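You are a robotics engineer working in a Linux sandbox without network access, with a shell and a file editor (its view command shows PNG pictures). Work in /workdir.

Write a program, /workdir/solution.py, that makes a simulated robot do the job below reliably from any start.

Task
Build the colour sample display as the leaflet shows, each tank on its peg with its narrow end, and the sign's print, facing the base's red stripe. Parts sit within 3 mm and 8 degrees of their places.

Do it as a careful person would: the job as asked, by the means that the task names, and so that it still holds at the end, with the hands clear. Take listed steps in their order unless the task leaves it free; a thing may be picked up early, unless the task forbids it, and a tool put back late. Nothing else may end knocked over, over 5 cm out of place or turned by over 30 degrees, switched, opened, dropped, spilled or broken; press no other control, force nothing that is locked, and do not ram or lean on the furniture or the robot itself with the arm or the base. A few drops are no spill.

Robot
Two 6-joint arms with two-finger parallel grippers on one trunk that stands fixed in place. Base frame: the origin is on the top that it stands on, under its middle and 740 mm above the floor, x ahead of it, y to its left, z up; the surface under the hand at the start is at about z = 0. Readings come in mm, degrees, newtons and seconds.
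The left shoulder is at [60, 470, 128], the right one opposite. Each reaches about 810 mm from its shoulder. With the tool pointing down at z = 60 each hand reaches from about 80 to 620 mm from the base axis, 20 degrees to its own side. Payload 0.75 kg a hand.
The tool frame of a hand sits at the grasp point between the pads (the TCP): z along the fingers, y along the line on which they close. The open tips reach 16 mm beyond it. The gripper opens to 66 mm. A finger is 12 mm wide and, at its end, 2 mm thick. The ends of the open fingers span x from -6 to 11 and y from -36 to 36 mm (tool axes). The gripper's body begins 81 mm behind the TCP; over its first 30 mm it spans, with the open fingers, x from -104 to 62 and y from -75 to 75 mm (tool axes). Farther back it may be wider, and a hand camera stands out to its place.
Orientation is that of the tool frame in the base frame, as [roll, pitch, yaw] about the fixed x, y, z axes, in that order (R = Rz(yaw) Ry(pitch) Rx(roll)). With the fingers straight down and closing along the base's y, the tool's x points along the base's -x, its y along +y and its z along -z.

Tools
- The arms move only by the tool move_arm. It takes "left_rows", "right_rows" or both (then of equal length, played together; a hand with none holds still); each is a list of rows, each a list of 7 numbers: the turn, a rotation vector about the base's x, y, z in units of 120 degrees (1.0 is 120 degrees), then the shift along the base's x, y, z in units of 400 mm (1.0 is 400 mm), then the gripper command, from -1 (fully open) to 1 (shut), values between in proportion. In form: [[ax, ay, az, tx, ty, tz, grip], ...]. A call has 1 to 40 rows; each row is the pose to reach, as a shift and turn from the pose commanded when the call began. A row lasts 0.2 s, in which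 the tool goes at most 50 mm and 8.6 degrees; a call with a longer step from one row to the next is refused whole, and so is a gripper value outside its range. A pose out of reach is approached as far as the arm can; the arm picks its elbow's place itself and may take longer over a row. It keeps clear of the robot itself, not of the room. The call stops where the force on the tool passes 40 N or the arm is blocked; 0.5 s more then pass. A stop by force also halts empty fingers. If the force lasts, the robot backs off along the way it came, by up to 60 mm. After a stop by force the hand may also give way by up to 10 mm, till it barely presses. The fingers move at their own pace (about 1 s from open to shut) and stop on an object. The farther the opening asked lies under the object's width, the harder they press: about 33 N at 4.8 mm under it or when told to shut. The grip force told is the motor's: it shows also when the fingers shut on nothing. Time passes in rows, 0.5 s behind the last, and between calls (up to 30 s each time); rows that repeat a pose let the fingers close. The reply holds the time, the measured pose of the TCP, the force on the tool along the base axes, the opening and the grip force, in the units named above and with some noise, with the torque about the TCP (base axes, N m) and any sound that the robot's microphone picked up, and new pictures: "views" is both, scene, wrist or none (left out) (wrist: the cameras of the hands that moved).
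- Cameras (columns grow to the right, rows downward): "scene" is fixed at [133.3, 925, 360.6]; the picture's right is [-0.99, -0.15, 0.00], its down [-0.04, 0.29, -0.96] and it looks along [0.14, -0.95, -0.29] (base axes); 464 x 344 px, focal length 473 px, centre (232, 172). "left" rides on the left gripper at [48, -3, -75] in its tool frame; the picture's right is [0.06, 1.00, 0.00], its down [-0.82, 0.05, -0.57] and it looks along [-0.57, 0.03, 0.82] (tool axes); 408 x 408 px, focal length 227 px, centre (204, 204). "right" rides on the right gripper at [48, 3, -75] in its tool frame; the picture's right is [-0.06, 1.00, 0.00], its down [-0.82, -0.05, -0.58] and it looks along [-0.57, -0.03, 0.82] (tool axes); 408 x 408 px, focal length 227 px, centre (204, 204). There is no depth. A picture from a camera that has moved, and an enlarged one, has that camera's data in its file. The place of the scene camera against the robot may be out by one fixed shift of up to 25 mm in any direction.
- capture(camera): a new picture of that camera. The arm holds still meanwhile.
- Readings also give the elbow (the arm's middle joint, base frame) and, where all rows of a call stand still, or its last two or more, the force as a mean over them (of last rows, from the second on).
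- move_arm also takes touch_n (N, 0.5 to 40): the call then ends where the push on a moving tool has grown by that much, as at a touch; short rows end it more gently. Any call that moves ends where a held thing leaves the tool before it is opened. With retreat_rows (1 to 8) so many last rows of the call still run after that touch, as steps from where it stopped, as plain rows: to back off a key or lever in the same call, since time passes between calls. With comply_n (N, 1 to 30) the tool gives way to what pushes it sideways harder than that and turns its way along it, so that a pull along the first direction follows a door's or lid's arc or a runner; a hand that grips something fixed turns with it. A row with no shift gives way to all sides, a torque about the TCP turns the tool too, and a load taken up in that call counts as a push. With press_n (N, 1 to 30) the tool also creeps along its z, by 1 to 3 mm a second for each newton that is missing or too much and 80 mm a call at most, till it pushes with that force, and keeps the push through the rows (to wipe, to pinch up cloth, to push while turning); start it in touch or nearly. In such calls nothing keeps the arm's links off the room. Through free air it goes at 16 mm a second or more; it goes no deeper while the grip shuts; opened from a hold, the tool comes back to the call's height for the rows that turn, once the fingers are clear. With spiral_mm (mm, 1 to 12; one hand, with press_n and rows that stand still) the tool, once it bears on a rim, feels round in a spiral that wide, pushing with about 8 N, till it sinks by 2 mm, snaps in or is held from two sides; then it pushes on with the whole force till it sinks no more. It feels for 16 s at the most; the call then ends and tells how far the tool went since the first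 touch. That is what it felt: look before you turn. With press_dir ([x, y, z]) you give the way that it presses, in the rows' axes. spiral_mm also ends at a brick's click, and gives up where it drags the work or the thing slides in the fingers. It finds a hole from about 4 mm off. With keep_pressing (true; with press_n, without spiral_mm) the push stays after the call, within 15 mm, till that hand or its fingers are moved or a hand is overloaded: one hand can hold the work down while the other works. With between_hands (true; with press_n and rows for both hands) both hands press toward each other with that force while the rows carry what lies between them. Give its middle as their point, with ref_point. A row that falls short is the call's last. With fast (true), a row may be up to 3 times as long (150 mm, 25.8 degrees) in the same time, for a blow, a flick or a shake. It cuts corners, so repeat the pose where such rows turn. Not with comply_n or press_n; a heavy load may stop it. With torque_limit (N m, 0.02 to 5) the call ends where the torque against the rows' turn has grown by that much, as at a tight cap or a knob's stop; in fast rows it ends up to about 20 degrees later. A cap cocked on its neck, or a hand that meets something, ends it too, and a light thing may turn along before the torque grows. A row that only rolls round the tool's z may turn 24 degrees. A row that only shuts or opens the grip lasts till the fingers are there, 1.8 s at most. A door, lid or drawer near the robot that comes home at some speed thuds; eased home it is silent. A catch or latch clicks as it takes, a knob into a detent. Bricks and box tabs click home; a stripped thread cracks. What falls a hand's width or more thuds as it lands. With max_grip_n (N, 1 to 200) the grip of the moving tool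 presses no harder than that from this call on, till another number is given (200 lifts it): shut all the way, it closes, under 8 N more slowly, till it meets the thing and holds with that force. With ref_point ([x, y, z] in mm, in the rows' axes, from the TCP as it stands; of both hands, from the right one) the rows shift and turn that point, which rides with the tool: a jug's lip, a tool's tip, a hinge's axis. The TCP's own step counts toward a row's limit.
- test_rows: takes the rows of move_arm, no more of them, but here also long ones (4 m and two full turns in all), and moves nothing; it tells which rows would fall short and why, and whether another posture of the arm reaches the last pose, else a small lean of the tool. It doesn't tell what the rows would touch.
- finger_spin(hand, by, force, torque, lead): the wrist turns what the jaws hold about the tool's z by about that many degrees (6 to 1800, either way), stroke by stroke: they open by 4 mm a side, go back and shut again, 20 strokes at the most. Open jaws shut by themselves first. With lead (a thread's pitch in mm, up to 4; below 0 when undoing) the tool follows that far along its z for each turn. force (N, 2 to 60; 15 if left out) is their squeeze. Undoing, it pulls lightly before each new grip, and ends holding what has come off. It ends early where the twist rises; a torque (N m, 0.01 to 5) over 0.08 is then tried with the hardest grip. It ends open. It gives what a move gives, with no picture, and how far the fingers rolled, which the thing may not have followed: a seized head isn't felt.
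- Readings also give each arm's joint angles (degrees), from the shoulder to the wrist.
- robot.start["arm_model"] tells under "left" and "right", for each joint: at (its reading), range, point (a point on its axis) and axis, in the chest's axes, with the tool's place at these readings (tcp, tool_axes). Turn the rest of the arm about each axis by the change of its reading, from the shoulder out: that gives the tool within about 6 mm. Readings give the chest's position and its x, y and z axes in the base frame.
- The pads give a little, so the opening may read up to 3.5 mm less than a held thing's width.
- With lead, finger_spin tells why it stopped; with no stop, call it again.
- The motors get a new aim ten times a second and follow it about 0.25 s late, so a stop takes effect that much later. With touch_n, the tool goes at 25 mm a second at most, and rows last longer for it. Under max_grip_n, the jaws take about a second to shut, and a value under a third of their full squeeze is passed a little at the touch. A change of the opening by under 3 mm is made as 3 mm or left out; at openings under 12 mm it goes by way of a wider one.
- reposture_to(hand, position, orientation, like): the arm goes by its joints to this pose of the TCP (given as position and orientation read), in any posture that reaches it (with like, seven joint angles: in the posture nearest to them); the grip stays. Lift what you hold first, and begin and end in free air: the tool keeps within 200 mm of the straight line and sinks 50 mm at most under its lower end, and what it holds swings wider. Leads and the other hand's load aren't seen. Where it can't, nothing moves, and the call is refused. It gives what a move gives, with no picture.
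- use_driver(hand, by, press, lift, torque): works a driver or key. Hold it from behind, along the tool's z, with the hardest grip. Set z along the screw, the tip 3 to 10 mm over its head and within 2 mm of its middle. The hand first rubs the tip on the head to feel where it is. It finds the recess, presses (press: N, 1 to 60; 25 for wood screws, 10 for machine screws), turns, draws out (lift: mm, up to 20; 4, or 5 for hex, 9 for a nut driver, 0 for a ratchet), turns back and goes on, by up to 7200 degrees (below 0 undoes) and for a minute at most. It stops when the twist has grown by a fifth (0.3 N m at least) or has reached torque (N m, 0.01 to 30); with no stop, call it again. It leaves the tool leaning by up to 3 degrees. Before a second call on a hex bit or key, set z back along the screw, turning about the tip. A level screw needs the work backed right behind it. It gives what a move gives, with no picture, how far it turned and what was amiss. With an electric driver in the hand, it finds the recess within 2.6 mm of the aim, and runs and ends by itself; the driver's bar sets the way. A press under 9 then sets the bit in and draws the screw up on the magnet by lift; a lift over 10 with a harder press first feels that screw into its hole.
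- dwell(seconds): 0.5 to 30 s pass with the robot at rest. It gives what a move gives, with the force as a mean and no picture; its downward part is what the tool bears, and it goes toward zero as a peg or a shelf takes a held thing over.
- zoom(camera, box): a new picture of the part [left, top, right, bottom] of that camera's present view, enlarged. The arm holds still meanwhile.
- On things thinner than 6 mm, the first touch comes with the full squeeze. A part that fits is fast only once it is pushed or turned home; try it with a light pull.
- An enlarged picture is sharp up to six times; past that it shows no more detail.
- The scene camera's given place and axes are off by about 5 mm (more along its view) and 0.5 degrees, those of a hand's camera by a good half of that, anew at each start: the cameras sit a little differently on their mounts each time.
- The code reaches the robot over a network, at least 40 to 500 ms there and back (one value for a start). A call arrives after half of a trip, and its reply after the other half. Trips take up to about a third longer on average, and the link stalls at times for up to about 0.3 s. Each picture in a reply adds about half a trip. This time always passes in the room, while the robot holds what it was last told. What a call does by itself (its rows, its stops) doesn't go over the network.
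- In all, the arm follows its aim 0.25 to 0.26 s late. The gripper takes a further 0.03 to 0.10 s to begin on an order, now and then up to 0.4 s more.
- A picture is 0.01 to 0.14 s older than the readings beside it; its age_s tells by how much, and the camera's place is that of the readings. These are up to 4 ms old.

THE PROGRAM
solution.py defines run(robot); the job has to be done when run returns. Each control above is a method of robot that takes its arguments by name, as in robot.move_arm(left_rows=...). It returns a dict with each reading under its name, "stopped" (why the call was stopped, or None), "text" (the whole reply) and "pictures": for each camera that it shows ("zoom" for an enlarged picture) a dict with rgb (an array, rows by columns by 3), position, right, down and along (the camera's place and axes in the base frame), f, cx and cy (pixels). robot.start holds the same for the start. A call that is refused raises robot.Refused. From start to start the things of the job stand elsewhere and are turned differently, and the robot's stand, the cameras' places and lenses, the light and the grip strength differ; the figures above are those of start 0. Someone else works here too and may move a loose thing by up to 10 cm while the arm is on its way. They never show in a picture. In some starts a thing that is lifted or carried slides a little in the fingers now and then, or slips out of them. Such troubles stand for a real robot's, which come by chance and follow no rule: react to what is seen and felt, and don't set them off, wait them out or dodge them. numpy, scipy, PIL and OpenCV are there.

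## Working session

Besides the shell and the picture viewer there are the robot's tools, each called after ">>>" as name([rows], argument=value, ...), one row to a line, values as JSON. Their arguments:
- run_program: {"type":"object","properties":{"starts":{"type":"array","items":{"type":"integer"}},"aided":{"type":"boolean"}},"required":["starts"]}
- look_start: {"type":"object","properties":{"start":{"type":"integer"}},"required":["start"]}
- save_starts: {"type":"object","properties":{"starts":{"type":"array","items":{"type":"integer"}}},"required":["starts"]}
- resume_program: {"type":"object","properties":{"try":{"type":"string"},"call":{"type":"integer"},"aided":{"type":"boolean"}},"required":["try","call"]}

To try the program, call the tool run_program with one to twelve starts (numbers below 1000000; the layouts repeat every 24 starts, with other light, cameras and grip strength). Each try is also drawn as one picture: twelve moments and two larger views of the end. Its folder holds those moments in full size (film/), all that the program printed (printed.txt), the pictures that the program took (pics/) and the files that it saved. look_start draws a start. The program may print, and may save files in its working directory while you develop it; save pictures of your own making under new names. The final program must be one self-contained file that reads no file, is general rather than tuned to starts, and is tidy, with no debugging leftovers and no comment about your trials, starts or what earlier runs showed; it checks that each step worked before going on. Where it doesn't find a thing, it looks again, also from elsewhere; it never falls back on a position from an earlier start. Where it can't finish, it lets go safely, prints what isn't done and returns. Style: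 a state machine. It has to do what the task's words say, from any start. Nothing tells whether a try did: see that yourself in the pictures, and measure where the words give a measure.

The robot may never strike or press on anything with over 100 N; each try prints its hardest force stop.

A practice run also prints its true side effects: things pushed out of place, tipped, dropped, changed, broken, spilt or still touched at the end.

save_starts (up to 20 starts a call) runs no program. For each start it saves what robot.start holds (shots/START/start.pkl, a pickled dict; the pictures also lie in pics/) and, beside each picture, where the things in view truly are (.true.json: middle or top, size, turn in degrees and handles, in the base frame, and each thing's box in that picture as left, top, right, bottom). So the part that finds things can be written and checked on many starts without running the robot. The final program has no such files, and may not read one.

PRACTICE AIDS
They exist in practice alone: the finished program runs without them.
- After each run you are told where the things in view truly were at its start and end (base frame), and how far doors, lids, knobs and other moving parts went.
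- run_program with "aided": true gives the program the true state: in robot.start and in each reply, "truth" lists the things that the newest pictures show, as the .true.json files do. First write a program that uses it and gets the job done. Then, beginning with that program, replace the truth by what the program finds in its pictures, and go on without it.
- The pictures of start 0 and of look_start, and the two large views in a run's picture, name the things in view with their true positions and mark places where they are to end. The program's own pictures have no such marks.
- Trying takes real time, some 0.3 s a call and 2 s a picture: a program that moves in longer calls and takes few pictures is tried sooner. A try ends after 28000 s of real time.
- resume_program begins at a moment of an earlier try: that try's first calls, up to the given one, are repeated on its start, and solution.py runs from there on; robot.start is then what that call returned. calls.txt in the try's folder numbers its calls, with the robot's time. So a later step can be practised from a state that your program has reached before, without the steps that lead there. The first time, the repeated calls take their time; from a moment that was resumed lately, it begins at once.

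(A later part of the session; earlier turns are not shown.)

>>> run_program(starts=[169,163,159,180,161,151], aided=true)

```text
start 169: the program ran to its end; ended at 937 s after 570 calls; force stops 0; side effects: none; picture: runs/029_start169/film.png
truly, at the start (base frame, mm): black display base middle [311.0, 57.0, 10.0], turned -82.0 degrees; stepped side panel middle [299.0, 362.0, 64.0], turned -85.0 degrees; stepped side panel middle [296.0, 407.0, 64.0], turned -85.0 degrees; pegged shelf middle [504.0, 121.0, 15.0], turned -92.0 degrees; pegged shelf middle [400.0, -178.0, 23.0], turned 1.0 degrees; red sample tank middle [236.0, -158.0, 13.0], turned 168.0 degrees; orange sample tank middle [210.0, -284.0, 13.0], turned -86.0 degrees; yellow sample tank middle [436.0, -480.0, 13.0], turned -110.0 degrees; green sample tank middle [286.0, -262.0, 13.0], turned 1.0 degrees; blue sample tank middle [395.0, -307.0, 13.0], turned 97.0 degrees; purple sample tank middle [143.0, -362.0, 13.0], turned -54.0 degrees; black sample tank middle [356.0, -395.0, 13.0], turned 10.0 degrees; white sample tank middle [492.0, -269.0, 13.0], turned -101.0 degrees; teal header sign middle [294.0, 317.0, 40.0], turned 5.0 degrees; shelf rest middle [395.0, 248.0, 8.0], turned 3.0 degrees; shelf rest middle [400.0, -178.0, 8.0], turned 1.0 degrees
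truly, at the end (base frame, mm): black display base middle [311.0, 57.0, 10.0], turned -82.0 degrees; stepped side panel middle [304.0, 171.0, 66.0], turned -82.0 degrees; stepped side panel middle [337.0, -55.0, 66.0], turned -82.0 degrees; pegged shelf middle [339.0, 61.0, 95.0], turned -81.0 degrees; pegged shelf middle [276.0, 52.0, 57.0], turned -82.0 degrees; red sample tank middle [236.0, -158.0, 13.0], turned 168.0 degrees; orange sample tank middle [210.0, -284.0, 13.0], turned -86.0 degrees; yellow sample tank middle [436.0, -480.0, 13.0], turned -110.0 degrees; green sample tank middle [286.0, -262.0, 13.0], turned 1.0 degrees; blue sample tank middle [395.0, -307.0, 13.0], turned 97.0 degrees; purple sample tank middle [143.0, -362.0, 13.0], turned -54.0 degrees; black sample tank middle [356.0, -395.0, 13.0], turned 10.0 degrees; white sample tank middle [492.0, -269.0, 13.0], turned -101.0 degrees; teal header sign middle [381.0, 66.0, 132.0], turned -82.0 degrees; teal vinyl stripe middle [402.0, 536.0, 70.0], turned -180.0 degrees; slotted rack middle [289.0, 362.0, 9.0], turned -85.0 degrees
Not done: blue tank, skipped.
Not done: purple tank, skipped.
Not done: black tank, skipped.
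Not done: white tank, skipped.
Not done: red tank, skipped.
Not done: orange tank, skipped.
Not done: yellow tank, skipped.
Not done: green tank, skipped.

start 163: the program ran to its end; ended at 813 s after 537 calls; force stops 0; side effects: none; picture: runs/029_start163/film.png
truly, at the start (base frame, mm): black display base middle [213.0, -20.0, 10.0], turned -82.0 degrees; stepped side panel middle [338.0, 326.0, 64.0], turned -96.0 degrees; stepped side panel middle [342.0, 370.0, 64.0], turned -96.0 degrees; pegged shelf middle [462.0, 59.0, 7.0], turned 100.0 degrees; pegged shelf middle [303.0, -269.0, 23.0], turned 8.0 degrees; red sample tank middle [651.0, -356.0, 13.0], turned 144.0 degrees; orange sample tank middle [396.0, -159.0, 13.0], turned 90.0 degrees; yellow sample tank middle [461.0, -370.0, 13.0], turned -56.0 degrees; green sample tank middle [168.0, -360.0, 13.0], turned -36.0 degrees; blue sample tank middle [481.0, -255.0, 13.0], turned -154.0 degrees; purple sample tank middle [419.0, -454.0, 13.0], turned -39.0 degrees; black sample tank middle [264.0, -391.0, 13.0], turned -53.0 degrees; white sample tank middle [498.0, -446.0, 13.0], turned 73.0 degrees; teal header sign middle [325.0, 282.0, 40.0], turned -6.0 degrees; shelf rest middle [303.0, -269.0, 8.0], turned 8.0 degrees; shelf rest middle [352.0, 208.0, 8.0], turned -4.0 degrees
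truly, at the end (base frame, mm): black display base middle [213.0, -20.0, 10.0], turned -82.0 degrees; stepped side panel middle [206.0, 94.0, 66.0], turned -82.0 degrees; stepped side panel middle [239.0, -131.0, 66.0], turned -82.0 degrees; pegged shelf middle [178.0, -25.0, 57.0], turned 98.0 degrees; pegged shelf middle [241.0, -15.0, 95.0], turned 98.0 degrees; red sample tank middle [651.0, -356.0, 13.0], turned 144.0 degrees; orange sample tank middle [396.0, -159.0, 13.0], turned 90.0 degrees; yellow sample tank middle [461.0, -370.0, 13.0], turned -56.0 degrees; green sample tank middle [168.0, -360.0, 13.0], turned -36.0 degrees; blue sample tank middle [481.0, -255.0, 13.0], turned -154.0 degrees; purple sample tank middle [419.0, -454.0, 13.0], turned -39.0 degrees; black sample tank middle [264.0, -391.0, 13.0], turned -53.0 degrees; white sample tank middle [498.0, -446.0, 13.0], turned 73.0 degrees; teal header sign middle [283.0, -9.0, 132.0], turned -82.0 degrees; teal vinyl stripe middle [402.0, 486.0, 70.0], turned -180.0 degrees; short black film piece middle [380.0, 562.0, 70.0], turned -180.0 degrees
Not done: blue tank, skipped.
Not done: purple tank, skipped.
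Not done: black tank, skipped.
Not done: white tank, skipped.
Not done: red tank, skipped.
Not done: orange tank, skipped.
Not done: yellow tank, skipped.
Not done: green tank, skipped.

start 159: the program ran to its end; ended at 871 s after 622 calls; force stops 0; side effects: none; picture: runs/029_start159/film.png
truly, at the start (base frame, mm): black display base middle [271.0, -20.0, 10.0], turned 63.0 degrees; stepped side panel middle [355.0, 338.0, 64.0], turned -102.0 degrees; stepped side panel middle [364.0, 382.0, 64.0], turned -102.0 degrees; pegged shelf middle [396.0, 195.0, 23.0], turned 3.0 degrees; pegged shelf middle [283.0, -234.0, 22.0], turned -1.0 degrees; red sample tank middle [374.0, -366.0, 13.0], turned -7.0 degrees; orange sample tank middle [632.0, -227.0, 13.0], turned -49.0 degrees; yellow sample tank middle [261.0, -524.0, 13.0], turned -96.0 degrees; green sample tank middle [363.0, -507.0, 13.0], turned 117.0 degrees; blue sample tank middle [230.0, -334.0, 13.0], turned 69.0 degrees; purple sample tank middle [594.0, -331.0, 13.0], turned 139.0 degrees; black sample tank middle [289.0, -400.0, 13.0], turned 113.0 degrees; white sample tank middle [470.0, -58.0, 13.0], turned -163.0 degrees; teal header sign middle [336.0, 296.0, 40.0], turned -12.0 degrees; shelf rest middle [380.0, -220.0, 8.0], turned 0.0 degrees; sample display leaflet middle [651.0, 58.0, 133.0], turned -93.0 degrees
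truly, at the end (base frame, mm): black display base middle [272.0, -20.0, 10.0], turned 63.0 degrees; stepped side panel middle [211.0, -118.0, 66.0], turned 63.0 degrees; stepped side panel middle [315.0, 86.0, 66.0], turned 63.0 degrees; pegged shelf middle [303.0, -37.0, 57.0], turned -117.0 degrees; pegged shelf middle [246.0, -7.0, 95.0], turned -117.0 degrees; red sample tank middle [374.0, -366.0, 13.0], turned -7.0 degrees; orange sample tank middle [632.0, -227.0, 13.0], turned -49.0 degrees; yellow sample tank middle [261.0, -524.0, 13.0], turned -96.0 degrees; green sample tank middle [363.0, -507.0, 13.0], turned 117.0 degrees; blue sample tank middle [230.0, -334.0, 13.0], turned 69.0 degrees; purple sample tank middle [594.0, -331.0, 13.0], turned 139.0 degrees; black sample tank middle [289.0, -400.0, 13.0], turned 113.0 degrees; white sample tank middle [470.0, -58.0, 13.0], turned -163.0 degrees; teal header sign middle [208.0, 11.0, 132.0], turned 63.0 degrees; teal vinyl stripe middle [402.0, 486.0, 70.0], turned -180.0 degrees; short black film piece middle [380.0, 562.0, 70.0], turned -180.0 degrees
Not done: blue tank, skipped.
Not done: purple tank, skipped.
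Not done: black tank, skipped.
Not done: white tank, skipped.
Not done: red tank, skipped.
Not done: orange tank, skipped.
Not done: yellow tank, skipped.
Not done: green tank, skipped.

start 180: the program ran to its end; ended at 859 s after 557 calls; force stops 0; side effects: none; picture: runs/029_start180/film.png
truly, at the start (base frame, mm): black display base middle [253.0, -3.0, 10.0], turned 94.0 degrees; stepped side panel middle [326.0, 377.0, 64.0], turned -88.0 degrees; stepped side panel middle [325.0, 422.0, 64.0], turned -88.0 degrees; pegged shelf middle [296.0, 239.0, 23.0], turned -8.0 degrees; pegged shelf middle [462.0, -238.0, 22.0], turned 120.0 degrees; red sample tank middle [390.0, -475.0, 13.0], turned -151.0 degrees; orange sample tank middle [432.0, -46.0, 13.0], turned 16.0 degrees; yellow sample tank middle [672.0, -299.0, 13.0], turned 9.0 degrees; green sample tank middle [591.0, -431.0, 13.0], turned 143.0 degrees; blue sample tank middle [321.0, -353.0, 13.0], turned -54.0 degrees; purple sample tank middle [217.0, -309.0, 13.0], turned 148.0 degrees; black sample tank middle [208.0, -386.0, 13.0], turned -93.0 degrees; white sample tank middle [94.0, -112.0, 13.0], turned -75.0 degrees; teal header sign middle [319.0, 332.0, 40.0], turned 2.0 degrees; shelf rest middle [371.0, -223.0, 8.0], turned 3.0 degrees; slotted rack middle [317.0, 377.0, 9.0], turned -88.0 degrees
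truly, at the end (base frame, mm): black display base middle [253.0, -3.0, 10.0], turned 94.0 degrees; stepped side panel middle [251.0, -117.0, 66.0], turned 94.0 degrees; stepped side panel middle [236.0, 110.0, 66.0], turned 94.0 degrees; pegged shelf middle [289.0, -1.0, 57.0], turned -86.0 degrees; pegged shelf middle [225.0, -5.0, 95.0], turned -86.0 degrees; red sample tank middle [390.0, -475.0, 13.0], turned -151.0 degrees; orange sample tank middle [432.0, -46.0, 13.0], turned 16.0 degrees; yellow sample tank middle [672.0, -299.0, 13.0], turned 9.0 degrees; green sample tank middle [591.0, -431.0, 13.0], turned 143.0 degrees; blue sample tank middle [321.0, -353.0, 13.0], turned -54.0 degrees; purple sample tank middle [217.0, -309.0, 13.0], turned 148.0 degrees; black sample tank middle [208.0, -386.0, 13.0], turned -93.0 degrees; white sample tank middle [94.0, -112.0, 13.0], turned -75.0 degrees; teal header sign middle [183.0, -9.0, 132.0], turned 94.0 degrees; teal vinyl stripe middle [402.0, 486.0, 70.0], turned -180.0 degrees; short black film piece middle [380.0, 562.0, 70.0], turned -180.0 degrees
Not done: blue tank, skipped.
Not done: purple tank, skipped.
Not done: black tank, skipped.
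Not done: white tank, skipped.
Not done: red tank, skipped.
Not done: orange tank, skipped.
Not done: yellow tank, skipped.
Not done: green tank, skipped.

start 161: the program ran to its end; ended at 880 s after 551 calls; force stops 0; side effects: none; picture: runs/029_start161/film.png
truly, at the start (base frame, mm): black display base middle [293.0, 31.0, 10.0], turned -80.0 degrees; stepped side panel middle [316.0, 413.0, 64.0], turned -87.0 degrees; stepped side panel middle [314.0, 458.0, 64.0], turned -87.0 degrees; pegged shelf middle [280.0, 254.0, 23.0], turned -5.0 degrees; pegged shelf middle [391.0, -185.0, 23.0], turned 3.0 degrees; red sample tank middle [639.0, -210.0, 13.0], turned 110.0 degrees; orange sample tank middle [53.0, -188.0, 13.0], turned 151.0 degrees; yellow sample tank middle [484.0, -406.0, 13.0], turned -5.0 degrees; green sample tank middle [237.0, -328.0, 13.0], turned 32.0 degrees; blue sample tank middle [149.0, -201.0, 13.0], turned -52.0 degrees; purple sample tank middle [464.0, -30.0, 13.0], turned 112.0 degrees; black sample tank middle [324.0, -308.0, 13.0], turned 11.0 degrees; white sample tank middle [421.0, -370.0, 13.0], turned 46.0 degrees; teal header sign middle [310.0, 368.0, 40.0], turned 3.0 degrees; shelf rest middle [352.0, 238.0, 8.0], turned -11.0 degrees; sample display leaflet middle [641.0, 89.0, 133.0], turned -94.0 degrees
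truly, at the end (base frame, mm): black display base middle [294.0, 31.0, 10.0], turned -80.0 degrees; stepped side panel middle [282.0, 145.0, 66.0], turned -80.0 degrees; stepped side panel middle [323.0, -80.0, 66.0], turned -80.0 degrees; pegged shelf middle [321.0, 36.0, 95.0], turned -80.0 degrees; pegged shelf middle [259.0, 24.0, 57.0], turned -79.0 degrees; red sample tank middle [639.0, -210.0, 13.0], turned 110.0 degrees; orange sample tank middle [53.0, -188.0, 13.0], turned 151.0 degrees; yellow sample tank middle [484.0, -406.0, 13.0], turned -5.0 degrees; green sample tank middle [237.0, -328.0, 13.0], turned 32.0 degrees; blue sample tank middle [149.0, -201.0, 13.0], turned -52.0 degrees; purple sample tank middle [464.0, -30.0, 13.0], turned 112.0 degrees; black sample tank middle [324.0, -308.0, 13.0], turned 11.0 degrees; white sample tank middle [421.0, -370.0, 13.0], turned 46.0 degrees; teal header sign middle [363.0, 43.0, 132.0], turned -80.0 degrees; teal vinyl stripe middle [402.0, 536.0, 70.0], turned -180.0 degrees; slotted rack middle [307.0, 413.0, 9.0], turned -87.0 degrees
Not done: blue tank, skipped.
Not done: purple tank, skipped.
Not done: black tank, skipped.
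Not done: white tank, skipped.
Not done: red tank, skipped.
Not done: orange tank, skipped.
Not done: yellow tank, skipped.
Not done: green tank, skipped.

start 151: the program ran to its end; ended at 979 s after 534 calls; force stops 0; side effects: none; picture: runs/029_start151/film.png
truly, at the start (base frame, mm): black display base middle [271.0, 36.0, 10.0], turned -87.0 degrees; stepped side panel middle [442.0, 392.0, 64.0], turned -86.0 degrees; stepped side panel middle [439.0, 437.0, 64.0], turned -86.0 degrees; pegged shelf middle [277.0, 242.0, 23.0], turned 1.0 degrees; pegged shelf middle [192.0, -170.0, 23.0], turned -7.0 degrees; red sample tank middle [376.0, -386.0, 13.0], turned 160.0 degrees; orange sample tank middle [610.0, -208.0, 13.0], turned 12.0 degrees; yellow sample tank middle [514.0, -234.0, 13.0], turned -60.0 degrees; green sample tank middle [140.0, -320.0, 13.0], turned -100.0 degrees; blue sample tank middle [415.0, -8.0, 13.0], turned -97.0 degrees; purple sample tank middle [527.0, -377.0, 13.0], turned 81.0 degrees; black sample tank middle [225.0, -402.0, 13.0], turned 105.0 degrees; white sample tank middle [390.0, -278.0, 13.0], turned -70.0 degrees; teal header sign middle [437.0, 347.0, 40.0], turned 4.0 degrees; shelf rest middle [234.0, -187.0, 8.0], turned -5.0 degrees; shelf rest middle [277.0, 242.0, 8.0], turned 1.0 degrees
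truly, at the end (base frame, mm): black display base middle [271.0, 36.0, 10.0], turned -87.0 degrees; stepped side panel middle [273.0, 150.0, 66.0], turned -87.0 degrees; stepped side panel middle [287.0, -77.0, 66.0], turned -87.0 degrees; pegged shelf middle [299.0, 37.0, 95.0], turned 93.0 degrees; pegged shelf middle [235.0, 34.0, 57.0], turned -87.0 degrees; red sample tank middle [376.0, -386.0, 13.0], turned 160.0 degrees; orange sample tank middle [610.0, -208.0, 13.0], turned 12.0 degrees; yellow sample tank middle [514.0, -234.0, 13.0], turned -60.0 degrees; green sample tank middle [140.0, -320.0, 13.0], turned -100.0 degrees; blue sample tank middle [415.0, -8.0, 13.0], turned -97.0 degrees; purple sample tank middle [527.0, -377.0, 13.0], turned 81.0 degrees; black sample tank middle [225.0, -402.0, 13.0], turned 105.0 degrees; white sample tank middle [390.0, -278.0, 13.0], turned -70.0 degrees; teal header sign middle [341.0, 38.0, 132.0], turned -87.0 degrees; teal vinyl stripe middle [352.0, 536.0, 70.0], turned -180.0 degrees; short black film piece middle [330.0, 612.0, 70.0], turned -180.0 degrees
Not done: blue tank, skipped.
Not done: purple tank, skipped.
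Not done: black tank, skipped.
Not done: white tank, skipped.
Not done: red tank, skipped.
Not done: orange tank, skipped.
Not done: yellow tank, skipped.
Not done: green tank, skipped.
```

```bash
cd /workdir && for s in 169 163 159 180 161 151; do echo "--- $s"; awk '/== seat sign/{p=1} p' runs/029_start$s/trace.txt | grep -B1 -E "confirm|SETBACK" | grep -v '^--' | sed -E 's/slid \[[^]]*\] //' | cut -c1-200; done
```

```text
--- 169
[311 588s]   gauge a0.81/1187/0.9 a0.82/956/0.9 q 0.84/1334 rel [ 0.  -0.  -0.   0.1 -0.2 -0.2] true (array([-0.3, -0.3,  0. ]), 0) 6 sx 0.31 2.9s
[311 588s]   confirm True
[362 650s]   gauge a0.85/1042/0.8 a0.72/848/2.2 q 0.87/1328 rel [ 0.2  0.1  0.   0.1  0.2 -0.1] true (array([-1.3, -0.1,  0. ]), 0) 6 sx 0.35 2.7s
[362 650s]   confirm True
[411 720s]   gauge a0.90/650/0.8 a0.87/523/1.3 q 0.91/1030 rel [ 1.2 -0.1  0.1 -1.   0.9  0.2] true (array([-1.3, -0.1,  0. ]), 0) 4 sx 0.50 1.6s
[411 720s]   confirm True
[458 787s]   gauge a0.91/553/0.9 a0.86/1074/0.9 q 0.91/906 rel [ 0.3 -0.2 -0.  -0.2 -0.6  0. ] true (array([-0.3, -0.3,  0. ]), 0) 3 sx 0.34 1.2s
[458 787s]   confirm True
[510 852s]   gauge a0.87/647/1.1 a0.83/721/0.6 q 0.85/1238 rel [ 0.2 -0.4 -0.2  1.   0.6 -0. ] true (array([ 0.7, -0.4,  0. ]), 0) 5 sx 0.41 1.9s
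[510 852s]   confirm True
[568 926s]   gauge a0.90/528/0.2 a0.85/749/0.8 q 0.82/968 rel [ 0.8 -0.1 -0.1  0.5  0.7  0. ] true (array([0.8, 0.6, 0. ]), 0) 4 sx 0.41 2.0s
[568 926s]   confirm True
--- 163
[278 486s]   gauge a0.83/585/1.1 a0.87/1579/0.5 q 0.86/1418 rel [0.2 0.1 0.  0.6 0.3 0. ] true (array([-0.2,  0.7,  0. ]), 0) 5 sx 0.34 2.5s
[278 486s]   confirm True
[334 559s]   gauge a0.88/712/0.6 a0.82/1039/1.9 q 0.89/1052 rel [ 0.2  0.2  0.1  1.3  0.1 -0.1] true (array([-0.3, -0.3,  0. ]), 0) 4 sx 0.36 1.5s
[334 559s]   confirm True
[388 622s]   gauge a0.83/1055/0.8 a0.81/857/0.9 q 0.89/1299 rel [-0.1 -0.5 -0.   1.1  0.3 -0.5] true (array([-0.2,  0.7,  0. ]), 0) 6 sx 0.36 2.6s
[388 622s]   confirm True
[432 678s]   gauge a0.81/558/1.4 a0.83/1501/1.5 q 0.77/953 rel [ 0.  -0.1  0.1 -0.4  0.1 -0. ] true (array([-1.2,  0.8,  0. ]), 0) 5 sx 0.40 2.7s
[432 678s]   confirm True
[472 727s]   gauge a0.88/522/0.9 a0.81/804/1.2 q 0.85/934 rel [ 0.1 -0.   0.1  0.4 -0.1 -0.2] true (array([-0.2,  0.7,  0. ]), 0) 4 sx 0.44 1.9s
[472 727s]   confirm True
[535 803s]   gauge a0.82/596/1.5 a0.82/1007/1.3 q 0.80/951 rel [ 0.1  0.1 -0.1 -0.  -0.1  0. ] true (array([-1.2,  0.8,  0. ]), 0) 5 sx 0.30 2.0s
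[535 803s]   confirm True
--- 159
[297 506s]   gauge a0.88/1041/0.8 a0.82/1181/1.5 q 0.81/1573 rel [-0.6  0.2  0.  -0.5 -0.3  0.1] true (array([-1. ,  0.2,  0. ]), 0) 5 sx 0.31 2.7s
[297 506s]   confirm True
[392 603s]   gauge a0.84/938/0.6 a0.81/1315/1.3 q 0.79/1231 rel [ 0.4  0.1 -0.1  0.1  0.7  0. ] true (array([-0.1,  0.7,  0. ]), 0) 6 sx 0.41 2.9s
[392 603s]   confirm True
[450 674s]   gauge a0.81/759/1.1 a0.88/1439/1.2 q 0.84/1180 rel [-0.2 -0.1 -0.1  0.4  0.1 -0.5] true (array([ 0.4, -0.2,  0. ]), 0) 5 sx 0.31 2.8s
[450 674s]   confirm True
[509 742s]   gauge a0.86/862/1.3 a0.83/716/1.0 q 0.92/1188 rel [ 0.2 -0.   0.1  0.1  0.3  0.2] true (array([-0.1,  0.7,  0. ]), 0) 5 sx 0.39 2.5s
[509 742s]   confirm True
[564 802s]   gauge a0.90/741/1.4 a0.88/628/1.3 q 0.90/798 rel [ 0.5 -0.  -0.   0.5  0.6  0.5] true (array([ 0.4, -0.2,  0. ]), 0) 4 sx 0.52 2.0s
[564 802s]   confirm True
[620 859s]   gauge a0.90/728/1.7 a0.83/790/0.8 q 0.92/1208 rel [ 0.2 -0.1  0.  -0.6  0.7  0.1] true (array([-1.4,  1.1,  0. ]), 0) 5 sx 0.40 2.3s
[620 859s]   confirm True
--- 180
[289 525s]   gauge a0.92/775/1.4 a0.87/1300/0.8 q 0.93/1305 rel [ 0.3  0.2  0.1  0.1 -0.   0. ] true (array([0.9, 0.1, 0. ]), 0) 5 sx 0.33 2.4s
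[289 525s]   confirm True
[340 589s]   gauge a0.92/831/0.5 a0.87/1196/0.8 q 0.92/1341 rel [-0.1  0.1  0.1 -0.1  0.1 -0.1] true (array([-0.1,  0.2,  0. ]), 0) 5 sx 0.37 2.4s
[340 589s]   confirm True
[391 654s]   gauge a0.88/823/1.1 a0.86/1262/0.8 q 0.94/1274 rel [ 0.4  0.3  0.   0.4 -0.2  0.1] true (array([0.9, 0.1, 0. ]), 0) 5 sx 0.38 2.1s
[391 654s]   confirm True
[438 713s]   gauge a0.93/737/1.3 a0.91/1430/1.5 q 0.88/1115 rel [ 0.4  0.1  0.  -0.6  0.4  0.1] true (array([-0.1,  0.2,  0. ]), 0) 5 sx 0.32 2.5s
[438 713s]   confirm True
[499 783s]   gauge a0.89/1042/1.2 a0.92/1152/1.5 q 0.88/1816 rel [-0.2 -0.1 -0.   0.4 -0.2 -0.1] true (array([0.9, 0.1, 0. ]), 0) 6 sx 0.26 2.2s
[499 783s]   confirm True
[555 849s]   gauge a0.91/674/1.1 a0.89/1875/2.0 q 0.90/1602 rel [ 0.   0.  -0.  -1.2  0.2 -0.3] true (array([-1.1,  0.2,  0. ]), 0) 5 sx 0.24 1.7s
[555 849s]   confirm True
--- 161
[278 527s]   gauge a0.76/1019/1.5 a0.85/1018/0.5 q 0.78/1240 rel [ 0.2 -0.1 -0.   0.7 -0.1  0.4] true (array([ 1.1, -0.1,  0. ]), 0) 6 sx 0.30 2.9s
[278 527s]   confirm True
[335 608s]   gauge a0.84/589/1.8 a0.85/773/0.7 q 0.81/1163 rel [ 0.5 -0.2 -0.2 -1.4  0.  -0. ] true (array([-2. , -0.6,  0. ]), 0) 5 sx 0.38 2.2s
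[335 608s]   confirm True
[384 666s]   gauge a0.77/993/2.0 a0.88/791/0.5 q 0.85/1426 rel [0.8 0.2 0.1 0.2 0.4 0.4] true (array([0.2, 0. , 0. ]), 0) 6 sx 0.39 2.8s
[384 666s]   confirm True
[456 757s]   gauge a0.88/931/1.5 a0.87/599/0.7 q 0.81/1500 rel [-0.1 -0.2 -0.1 -0.3 -0.5  0.5] true (array([-0.8,  0.2,  0. ]), 0) 5 sx 0.57 1.8s
[456 757s]   confirm True
[505 811s]   gauge a0.82/605/1.3 a0.87/682/0.5 q 0.85/1244 rel [ 1.3  0.2  0.3 -0.7  0.4  0.1] true (array([-1. , -0.8,  0. ]), 0) 5 sx 0.46 1.7s
[505 811s]   confirm True
[549 870s]   gauge a0.88/529/2.3 a0.89/1330/0.2 q 0.92/898 rel [ 0.5 -0.1 -0.   0.2 -0.2  1.7] true (array([0.2, 0. , 0. ]), 0) 3 sx 0.35 1.6s
[549 870s]   confirm True
--- 151
[268 556s]   gauge a0.91/642/0.3 a0.85/1150/1.5 q 0.93/1513 rel [-0.4  0.  -0.   0.4 -0.1 -0.1] true (array([0.7, 0.1, 0. ]), 0) 5 sx 0.29 2.4s
[268 556s]   confirm True
[318 631s]   gauge a0.86/1150/0.3 a0.85/1056/0.9 q 0.92/1751 rel [-0.3 -0.1  0.1 -0.3  0.4 -0.1] true (array([-0.3,  0.1,  0. ]), 0) 6 sx 0.24 3.0s
[318 631s]   confirm True
[364 699s]   gauge a0.86/1057/0.5 a0.83/1482/0.9 q 0.89/1569 rel [ 0.   0.   0.  -0.1  0.9 -0.3] true (array([-0.3,  1.1,  0. ]), 0) 6 sx 0.34 3.1s
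[364 699s]   confirm True
[424 800s]   gauge a0.81/1027/1.0 a0.91/1553/0.7 q 0.84/1262 rel [ 0.1  0.4 -0.   0.2  0.  -0.3] true (array([0.7, 0.1, 0. ]), 0) 6 sx 0.25 2.5s
[424 800s]   confirm True
[480 888s]   gauge a0.88/532/0.4 a0.85/868/0.9 q 0.86/1035 rel [ 0.3  0.1  0.  -1.8  0.3 -0.4] true (array([-2.4, -0.8,  0. ]), 0) 4 sx 0.24 1.6s
[480 888s]   confirm True
[532 964s]   gauge a0.87/752/1.0 a0.85/1274/1.4 q 0.96/1458 rel [-0.3 -0.2 -0.1  1.7  0.2 -0.2] true (array([1.7, 0. , 0. ]), 0) 5 sx 0.41 4.1s
[532 964s]   confirm True
```

```bash
cd /workdir && for s in 151 161; do echo "--- $s"; awk '/== seat sign/{p=1} p' runs/029_start$s/trace.txt | grep -E "gauge|confirm|SETBACK|settle|press" | sed -E 's/slid \[[^]]*\] //; s/a0\.[0-9]+\/[0-9]+\/[0-9.]+ //g; s/\(array\(//' | cut -c1-150; done | head -150
```

```text
--- 151
[239 517s]   gauge q 0.94/831 rel [-0.3 -0.1  0.5 -0.1 -0.4 80.1] true [-0.4, -0.9, 81. ]), 0) 4 sx 0.45 2.0s
[243 523s]   gauge q 0.95/787 rel [-0.3  0.2  0.2  0.2  0.6 35. ] true [ 0.7,  0.1, 36. ]), 0) 3 sx 0.41 1.4s
[246 531s]   settle 3 steps, off 0.7 F -1.3
[250 537s]   press 4 steps [-0.1  0.3  0. ] -5.2 F [  6.1 -10.    0.3]
[253 537s]   gauge q 0.89/693 rel [-0.2  0.3 -0.  -1.1 -0.1 14.9] true [-0.4, -0.9, 16. ]), 0) 3 sx 0.38 1.5s
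[257 547s]   press 4 steps [-0.4 -0.2  0. ] -4.3 F [-0.4  1.7  1. ]
[260 547s]   gauge q 0.92/693 rel [-0.3  0.4 -0.   0.3 -0.3  2. ] true [ 0.6, -0.9,  3. ]), 0) 3 sx 0.37 1.6s
[268 556s]   gauge q 0.93/1513 rel [-0.4  0.  -0.   0.4 -0.1 -0.1] true [0.7, 0.1, 0. ]), 0) 5 sx 0.29 2.4s
[268 556s]   confirm True
[274 576s]   settle 3 steps, off 1.3 F 1.9
[281 584s]   gauge q 0.95/652 rel [ 0.4 -0.3  0.3 -0.7  2.3 80.3] true [ 0.7,  1.1, 81. ]), 1) 3 sx 1.58 1.9s
[285 590s]   gauge q 0.91/576 rel [ 0.1  0.  -0.1  0.6  1.8 39.9] true [ 0.7,  1.1, 41. ]), 0) 3 sx 0.52 1.4s
[288 598s]   settle 3 steps, off 0.4 F 1.7
[292 604s]   press 4 steps [-0.   0.8  0. ] -4.9 F [-0.9  0.   2.4]
[295 604s]   gauge q 0.93/808 rel [-0.   0.4 -0.1 -0.7  0.1 15.6] true [-0.3,  0.1, 17. ]), 1) 3 sx 0.37 1.5s
[297 610s]   press 2 steps [ 0.2 -0.3  0. ] -2.4 F [ 0.7 -1.9  3.7]
[300 610s]   gauge q 0.91/794 rel [-0.3  0.1  0.1  1.3  0.2  4.1] true [0.7, 0.1, 5. ]), 0) 3 sx 0.34 1.6s
[306 623s]   settle 6 steps, off 0.5 F 0.7
[309 623s]   gauge q 0.91/764 rel [-0.   0.1  0.  -0.7  0.1  1.3] true [-1.3,  0.2,  3. ]), 0) 3 sx 0.37 1.1s
[318 631s]   gauge q 0.92/1751 rel [-0.3 -0.1  0.1 -0.3  0.4 -0.1] true [-0.3,  0.1,  0. ]), 0) 6 sx 0.24 3.0s
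[318 631s]   confirm True
[323 646s]   settle 2 steps, off 1.5 F 3.8
[330 656s]   gauge q 0.85/629 rel [ 0.5 -0.4  0.1  1.3  2.8 74.8] true [ 0.8,  2.1, 75. ]), 1) 3 sx 1.76 2.5s
[334 663s]   gauge q 0.86/655 rel [ 0.3 -0.2  0.1 -1.   0.6 41.7] true [-1.4, -0.8, 42. ]), 0) 3 sx 0.56 1.1s
[338 672s]   settle 4 steps, off 1.0 F 0.7
[344 680s]   press 6 steps [ 1.8 -1.2  0. ] -2.7 F [-0.7 -0.2  3.2]
[347 680s]   gauge q 0.87/653 rel [ 0.   0.1 -0.   1.2  1.4 17.5] true [ 0.7,  1.1, 18. ]), 0) 3 sx 0.42 1.1s
[351 690s]   press 4 steps [ 1.  -0.1  0. ] -4.1 F [-0.1 -0.7  3.3]
[355 690s]   gauge q 0.90/980 rel [ 0.4  0.1 -0.   0.3  1.5  1.6] true [-0.3,  1.1,  3. ]), 0) 4 sx 0.40 1.7s
[364 699s]   gauge q 0.89/1569 rel [ 0.   0.   0.  -0.1  0.9 -0.3] true [-0.3,  1.1,  0. ]), 0) 6 sx 0.34 3.1s
[364 699s]   confirm True
[375 734s]   settle 5 steps, off 2.2 F -1.4
[384 747s]   gauge q 0.96/492 rel [ 0.7 -0.4  0.1  0.9  1.3 78.4] true [ 0.7,  1.1, 79. ]), 1) 4 sx 0.52 2.0s
[388 753s]   gauge q 0.93/623 rel [-0.1  0.2 -0.2 -1.7  0.  35. ] true [-1.3,  0.2, 37. ]), 0) 3 sx 0.46 1.7s
[391 761s]   settle 3 steps, off 0.8 F 2.4
[398 772s]   press 7 steps [0.  0.6 0. ] -3.8 F [2.4 3.4 3.1]
[401 772s]   gauge q 0.92/575 rel [-0.3 -0.4 -0.   0.4 -0.  16.3] true [-0.3,  1.1, 18. ]), 1) 3 sx 0.44 1.2s
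[404 779s]   press 3 steps [-0.4 -0.4  0. ] -2.0 F [ 9.5 11.6  1.9]
[407 779s]   gauge q 0.96/576 rel [-0.2  0.1 -0.   0.1  0.1  5.4] true [-0.3,  0.1,  7. ]), 0) 3 sx 0.41 1.7s
[412 791s]   settle 5 steps, off 0.5 F 0.9
[415 791s]   gauge q 0.94/561 rel [-0.   0.  -0.1  0.2 -0.3  2.1] true [-0.3,  0.1,  3. ]), 0) 3 sx 0.39 1.6s
[424 800s]   gauge q 0.84/1262 rel [ 0.1  0.4 -0.   0.2  0.  -0.3] true [0.7, 0.1, 0. ]), 0) 6 sx 0.25 2.5s
[424 800s]   confirm True
[432 823s]   settle 3 steps, off 0.4 F 2.4
[441 836s]   gauge q 0.90/851 rel [-0.   0.2  0.5  1.   1.8 77. ] true [ 0.7,  1.1, 78. ]), 0) 4 sx 0.52 2.4s
[446 843s]   gauge q 0.90/924 rel [ 0.   0.  -0.4  0.9 -0.4 38.1] true [ 0.6, -0.9, 39. ]), 0) 4 sx 0.39 1.7s
[453 857s]   settle 7 steps, off 0.9 F 0.6
[457 863s]   press 4 steps [-0.1  0.8  0. ] -4.1 F [ 2.5 -3.2  2.6]
[461 863s]   gauge q 0.89/822 rel [-0.1  0.2  0.1 -0.5  0.1 15.8] true [-0.4, -0.9, 16. ]), 0) 4 sx 0.32 1.7s
[464 872s]   press 3 steps [-0.3  0.1  0. ] -2.1 F [ 1.9 -2.   3.3]
[468 872s]   gauge q 0.86/778 rel [ 0.5  0.3  0.  -0.4  0.3  3.7] true [-0.4, -0.9,  4. ]), 0) 4 sx 0.31 1.5s
[469 878s]   settle 1 steps, off 0.5 F 2.7
[473 878s]   gauge q 0.85/766 rel [ 0.3  0.1  0.  -0.4  0.3  1. ] true [-0.4, -0.9,  2. ]), 0) 4 sx 0.29 1.7s
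[480 888s]   gauge q 0.86/1035 rel [ 0.3  0.1  0.  -1.8  0.3 -0.4] true [-2.4, -0.8,  0. ]), 0) 4 sx 0.24 1.6s
[480 888s]   confirm True
[486 903s]   settle 2 steps, off 1.0 F 1.7
[493 913s]   gauge q 0.96/741 rel [ 0.1 -0.6  0.2 -0.6  1.5 74.6] true [-1.3,  0.2, 76. ]), 1) 3 sx 0.57 2.2s
[497 919s]   gauge q 0.98/709 rel [-0.3 -0.1  0.2 -1.4  0.8 39.3] true [-1.3,  0.2, 42. ]), 0) 3 sx 0.50 1.4s
[500 928s]   settle 3 steps, off 0.4 F 4.6
[506 936s]   press 6 steps [-0.7 -0.1  0. ] -1.8 F [ 1.1 -0.7  5.4]
[509 936s]   gauge q 0.96/682 rel [ 0.3  3.1  0.1 -2.5 -0.5 17.7] true [-0.4, -0.9, 20. ]), 4) 3 sx 0.53 1.6s
[516 950s]   press 7 steps [ 0.8 -1.5  0. ] -2.9 F [  5.6 -11.9   3.8]
[519 950s]   gauge q 0.95/676 rel [ 0.   2.2 -0.3 -1.8  0.4  3.4] true [0.7, 0.1, 6. ]), 3) 3 sx 0.52 1.2s
[521 956s]   settle 2 steps, off 0.5 F 2.9
[524 956s]   gauge q 0.96/672 rel [-0.1  1.1 -0.1  1.1  0.6  1. ] true [1.7, 0. , 3. ]), 2) 3 sx 0.47 1.4s
[532 964s]   gauge q 0.96/1458 rel [-0.3 -0.2 -0.1  1.7  0.2 -0.2] true [1.7, 0. , 0. ]), 0) 5 sx 0.41 4.1s
[532 964s]   confirm True
--- 161
[248 498s]   gauge q 0.87/589 rel [-0.2  0.3  0.3 -0.1  1.1 75.3] true [ 0.5,  2. , 73. ]), 1) 3 sx 0.55 1.4s
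[252 502s]   gauge q 0.95/667 rel [-0.1  0.2  0.3 -0.7  1.1 38.9] true [-0.5,  2.2, 36. ]), 1) 3 sx 0.46 1.5s
[255 508s]   settle 3 steps, off 1.6 F 0.9
[260 514s]   press 5 steps [-0.4 -0.1  0. ] -3.8 F [ 1.5 -1.5  3. ]
[263 514s]   gauge q 0.95/624 rel [-0.2 -0.1 -0.   0.1 -0.7 15.2] true [ 0.2,  0. , 13. ]), 1) 3 sx 0.46 1.5s
[266 520s]   press 3 steps [-0.5 -0.4  0. ] -2.6 F [-4.4  5.7 -0.5]
[269 520s]   gauge q 0.95/609 rel [ 0.2  0.2 -0.2  0.5 -0.5  3.7] true [1.3, 0.8, 1. ]), 0) 3 sx 0.42 1.4s
[278 527s]   gauge q 0.78/1240 rel [ 0.2 -0.1 -0.   0.7 -0.1  0.4] true [ 1.1, -0.1,  0. ]), 0) 6 sx 0.30 2.9s
[278 527s]   confirm True
[285 550s]   settle 3 steps, off 0.4 F 4.1
[295 562s]   gauge q 0.82/743 rel [ 0.9 -1.1  0.   5.3 -0.3 69.4] true [ 0.5,  2. , 67. ]), 1) 4 sx 0.62 2.6s
[300 567s]   gauge q 0.82/760 rel [-0.8 -0.3 -0.7 -2.7  0.4 36.2] true [-2.6,  1.5, 36. ]), 2) 4 sx 0.54 2.6s
[309 582s]   settle 9 steps, off 1.1 F 3.3
[313 587s]   press 4 steps [ 0.4 -0.5  0. ] -2.5 F [  8.2 -11.1   1.2]
[317 587s]   gauge q 0.83/833 rel [ 0.6  0.4  0.1 -0.4 -1.7 19.2] true [ 0.2,  0. , 17. ]), 1) 4 sx 0.45 2.9s
[323 599s]   press 6 steps [-0.7  1.2  0. ] -2.1 F [  7.7 -12.4   1.4]
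[327 599s]   gauge q 0.84/793 rel [-1.1 -0.1 -0.3 -0.7  0.1  1.8] true [-0.8,  0.2,  2. ]), 2) 4 sx 0.38 3.0s
[335 608s]   gauge q 0.81/1163 rel [ 0.5 -0.2 -0.2 -1.4  0.  -0. ] true [-2. , -0.6,  0. ]), 0) 5 sx 0.38 2.2s
[335 608s]   confirm True
[341 623s]   settle 3 steps, off 0.5 F 4.1
[350 632s]   gauge q 0.85/693 rel [ 0.4 -0.5  0.2 -2.4  1.5 75. ] true [-1.6,  1.4, 74. ]), 1) 4 sx 0.71 1.6s
[355 637s]   gauge q 0.85/726 rel [ 0.6 -0.2  0.2 -1.   2.9 38.8] true [-0.3,  3.2, 37. ]), 0) 4 sx 0.64 2.8s
[359 646s]   settle 4 steps, off 0.6 F 2.0
[363 650s]   press 4 steps [-0.7 -0.1  0. ] -2.3 F [ 1.3 -2.1  3.5]
[367 650s]   gauge q 0.83/703 rel [-0.5  0.2  0.1 -0.1 -0.7 17.1] true [ 0.2,  0. , 16. ]), 1) 4 sx 0.51 1.8s
[371 658s]   press 4 steps [-0.4  0.6  0. ] -4.5 F [-0.7 -0.3  3.1]
[375 658s]   gauge q 0.86/696 rel [ 0.2 -0.  -0.2 -0.1  0.3  1.1] true [0.2, 0. , 1. ]), 1) 4 sx 0.49 1.8s
[384 666s]   gauge q 0.85/1426 rel [0.8 0.2 0.1 0.2 0.4 0.4] true [0.2, 0. , 0. ]), 0) 6 sx 0.39 2.8s
[384 666s]   confirm True
[392 687s]   settle 3 steps, off 1.9 F 0.2
[402 700s]   gauge q 0.82/762 rel [ 0.7 -1.5 -0.1  0.5  1.2 74.9] true [-1.6,  1.4, 74. ]), 1) 4 sx 0.73 2.8s
[407 706s]   gauge q 0.80/834 rel [ 0.1 -0.8 -0.3  0.1  1.9 44.5] true [-1.3,  3.3, 43. ]), 1) 4 sx 0.68 1.8s
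[410 712s]   settle 3 steps, off 0.7 F 3.7
[416 720s]   press 6 steps [ 0.5 -0.5  0. ] -1.5 F [-0.9  0.2  4.3]
[419 720s]   gauge q 0.85/590 rel [-0.5 -4.3  0.5  1.8  1.3 20.6] true [ 0.3,  1. , 20. ]), 4) 3 sx 0.69 1.5s
[425 725s]   gauge q 0.81/849 rel [ 0.6 -0.2  0.6  0.9  1.  43.6] true [ 0.3,  1. , 43. ]), 0) 4 sx 0.61 1.5s
[429 733s]   settle 4 steps, off 1.0 F -0.4
[433 738s]   press 4 steps [ 0.4 -0.4  0. ] -2.3 F [0.6 1.5 1.4]
[436 738s]   gauge q 0.78/522 rel [-0.2 -0.2 -0.4  0.7 -0.6 17.6] true [ 0.2,  0. , 16. ]), 1) 3 sx 0.58 1.5s
[440 746s]   press 4 steps [-0.2 -1.7  0. ] -1.9 F [ 0.  -0.7  2.9]
[443 746s]   gauge q 0.76/508 rel [-0.1  0.3  0.   1.3 -0.6  4. ] true [ 1.1, -0.1,  3. ]), 1) 3 sx 0.56 1.4s
[445 750s]   settle 2 steps, off 0.6 F -0.3
[448 750s]   gauge q 0.77/508 rel [-0.3 -0.  -0.1  0.1 -0.4  1.7] true [-0.8,  0.2,  0. ]), 1) 3 sx 0.53 1.3s
[456 757s]   gauge q 0.81/1500 rel [-0.1 -0.2 -0.1 -0.3 -0.5  0.5] true [-0.8,  0.2,  0. ]), 0) 5 sx 0.57 1.8s
[456 757s]   confirm True
[461 767s]   settle 2 steps, off 0.4 F 2.4
[469 775s]   gauge q 0.87/709 rel [-0.7 -0.5 -0.4 -0.7 -1.1 74.9] true [ 0.2,  0. , 74. ]), 1) 4 sx 0.82 1.2s
[474 779s]   gauge q 0.79/759 rel [ 0.1 -0.   0.3 -1.3  1.3 43.4] true [-0.6,  1.2, 43. ]), 1) 4 sx 0.82 1.1s
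[478 786s]   settle 4 steps, off 0.4 F -3.1
[485 794s]   press 7 steps [-0.9  0.5  0. ] -5.8 F [-3.5  3.5  0.1]
[489 794s]   gauge q 0.79/732 rel [-0.4  0.8  0.2 -0.8 -1.2 15.3] true [ 0.2,  0. , 14. ]), 1) 4 sx 0.59 2.8s
[493 804s]   press 4 steps [-0.9  0.8  0. ] -2.6 F [-1.4  3.   0.4]
[497 804s]   gauge q 0.81/722 rel [-0.1  0.1  0.1 -1.1 -0.8  2.8] true [-0.8,  0.2,  2. ]), 1) 4 sx 0.52 1.2s
[505 811s]   gauge q 0.85/1244 rel [ 1.3  0.2  0.3 -0.7  0.4  0.1] true [-1. , -0.8,  0. ]), 0) 5 sx 0.46 1.7s
[505 811s]   confirm True
[511 826s]   settle 3 steps, off 1.4 F -5.2
[520 838s]   gauge q 0.89/600 rel [ 0.2 -0.6 -0.1 -1.4  1.9 74.6] true [-0.5,  2.2, 73. ]), 1) 3 sx 0.57 1.4s
[524 842s]   gauge q 0.89/753 rel [ 0.  -0.2  0.2 -0.6  1.4 42.5] true [-0.5,  2.2, 40. ]), 1) 3 sx 0.48 1.2s
[527 848s]   settle 3 steps, off 0.5 F 3.5
[532 854s]   press 5 steps [-0.3  0.2  0. ] -5.1 F [-3.3  4.7 -1.1]
[535 854s]   gauge q 0.91/713 rel [-0.6  0.6  0.1 -0.  -0.2 14. ] true [ 1.1, -0.1, 13. ]), 1) 3 sx 0.41 1.5s
[540 862s]   press 5 steps [0.1 0.5 0. ] -4.6 F [-6.2  7.1 -2. ]
[543 862s]   gauge q 0.94/712 rel [-0.3  0.2 -0.  -0.1  0.2  1.6] true [0.3, 1. , 1. ]), 1) 3 sx 0.37 1.6s
[549 870s]   gauge q 0.92/898 rel [ 0.5 -0.1 -0.   0.2 -0.2  1.7] true [0.2, 0. , 0. ]), 0) 3 sx 0.35 1.6s
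[549 870s]   confirm True
```

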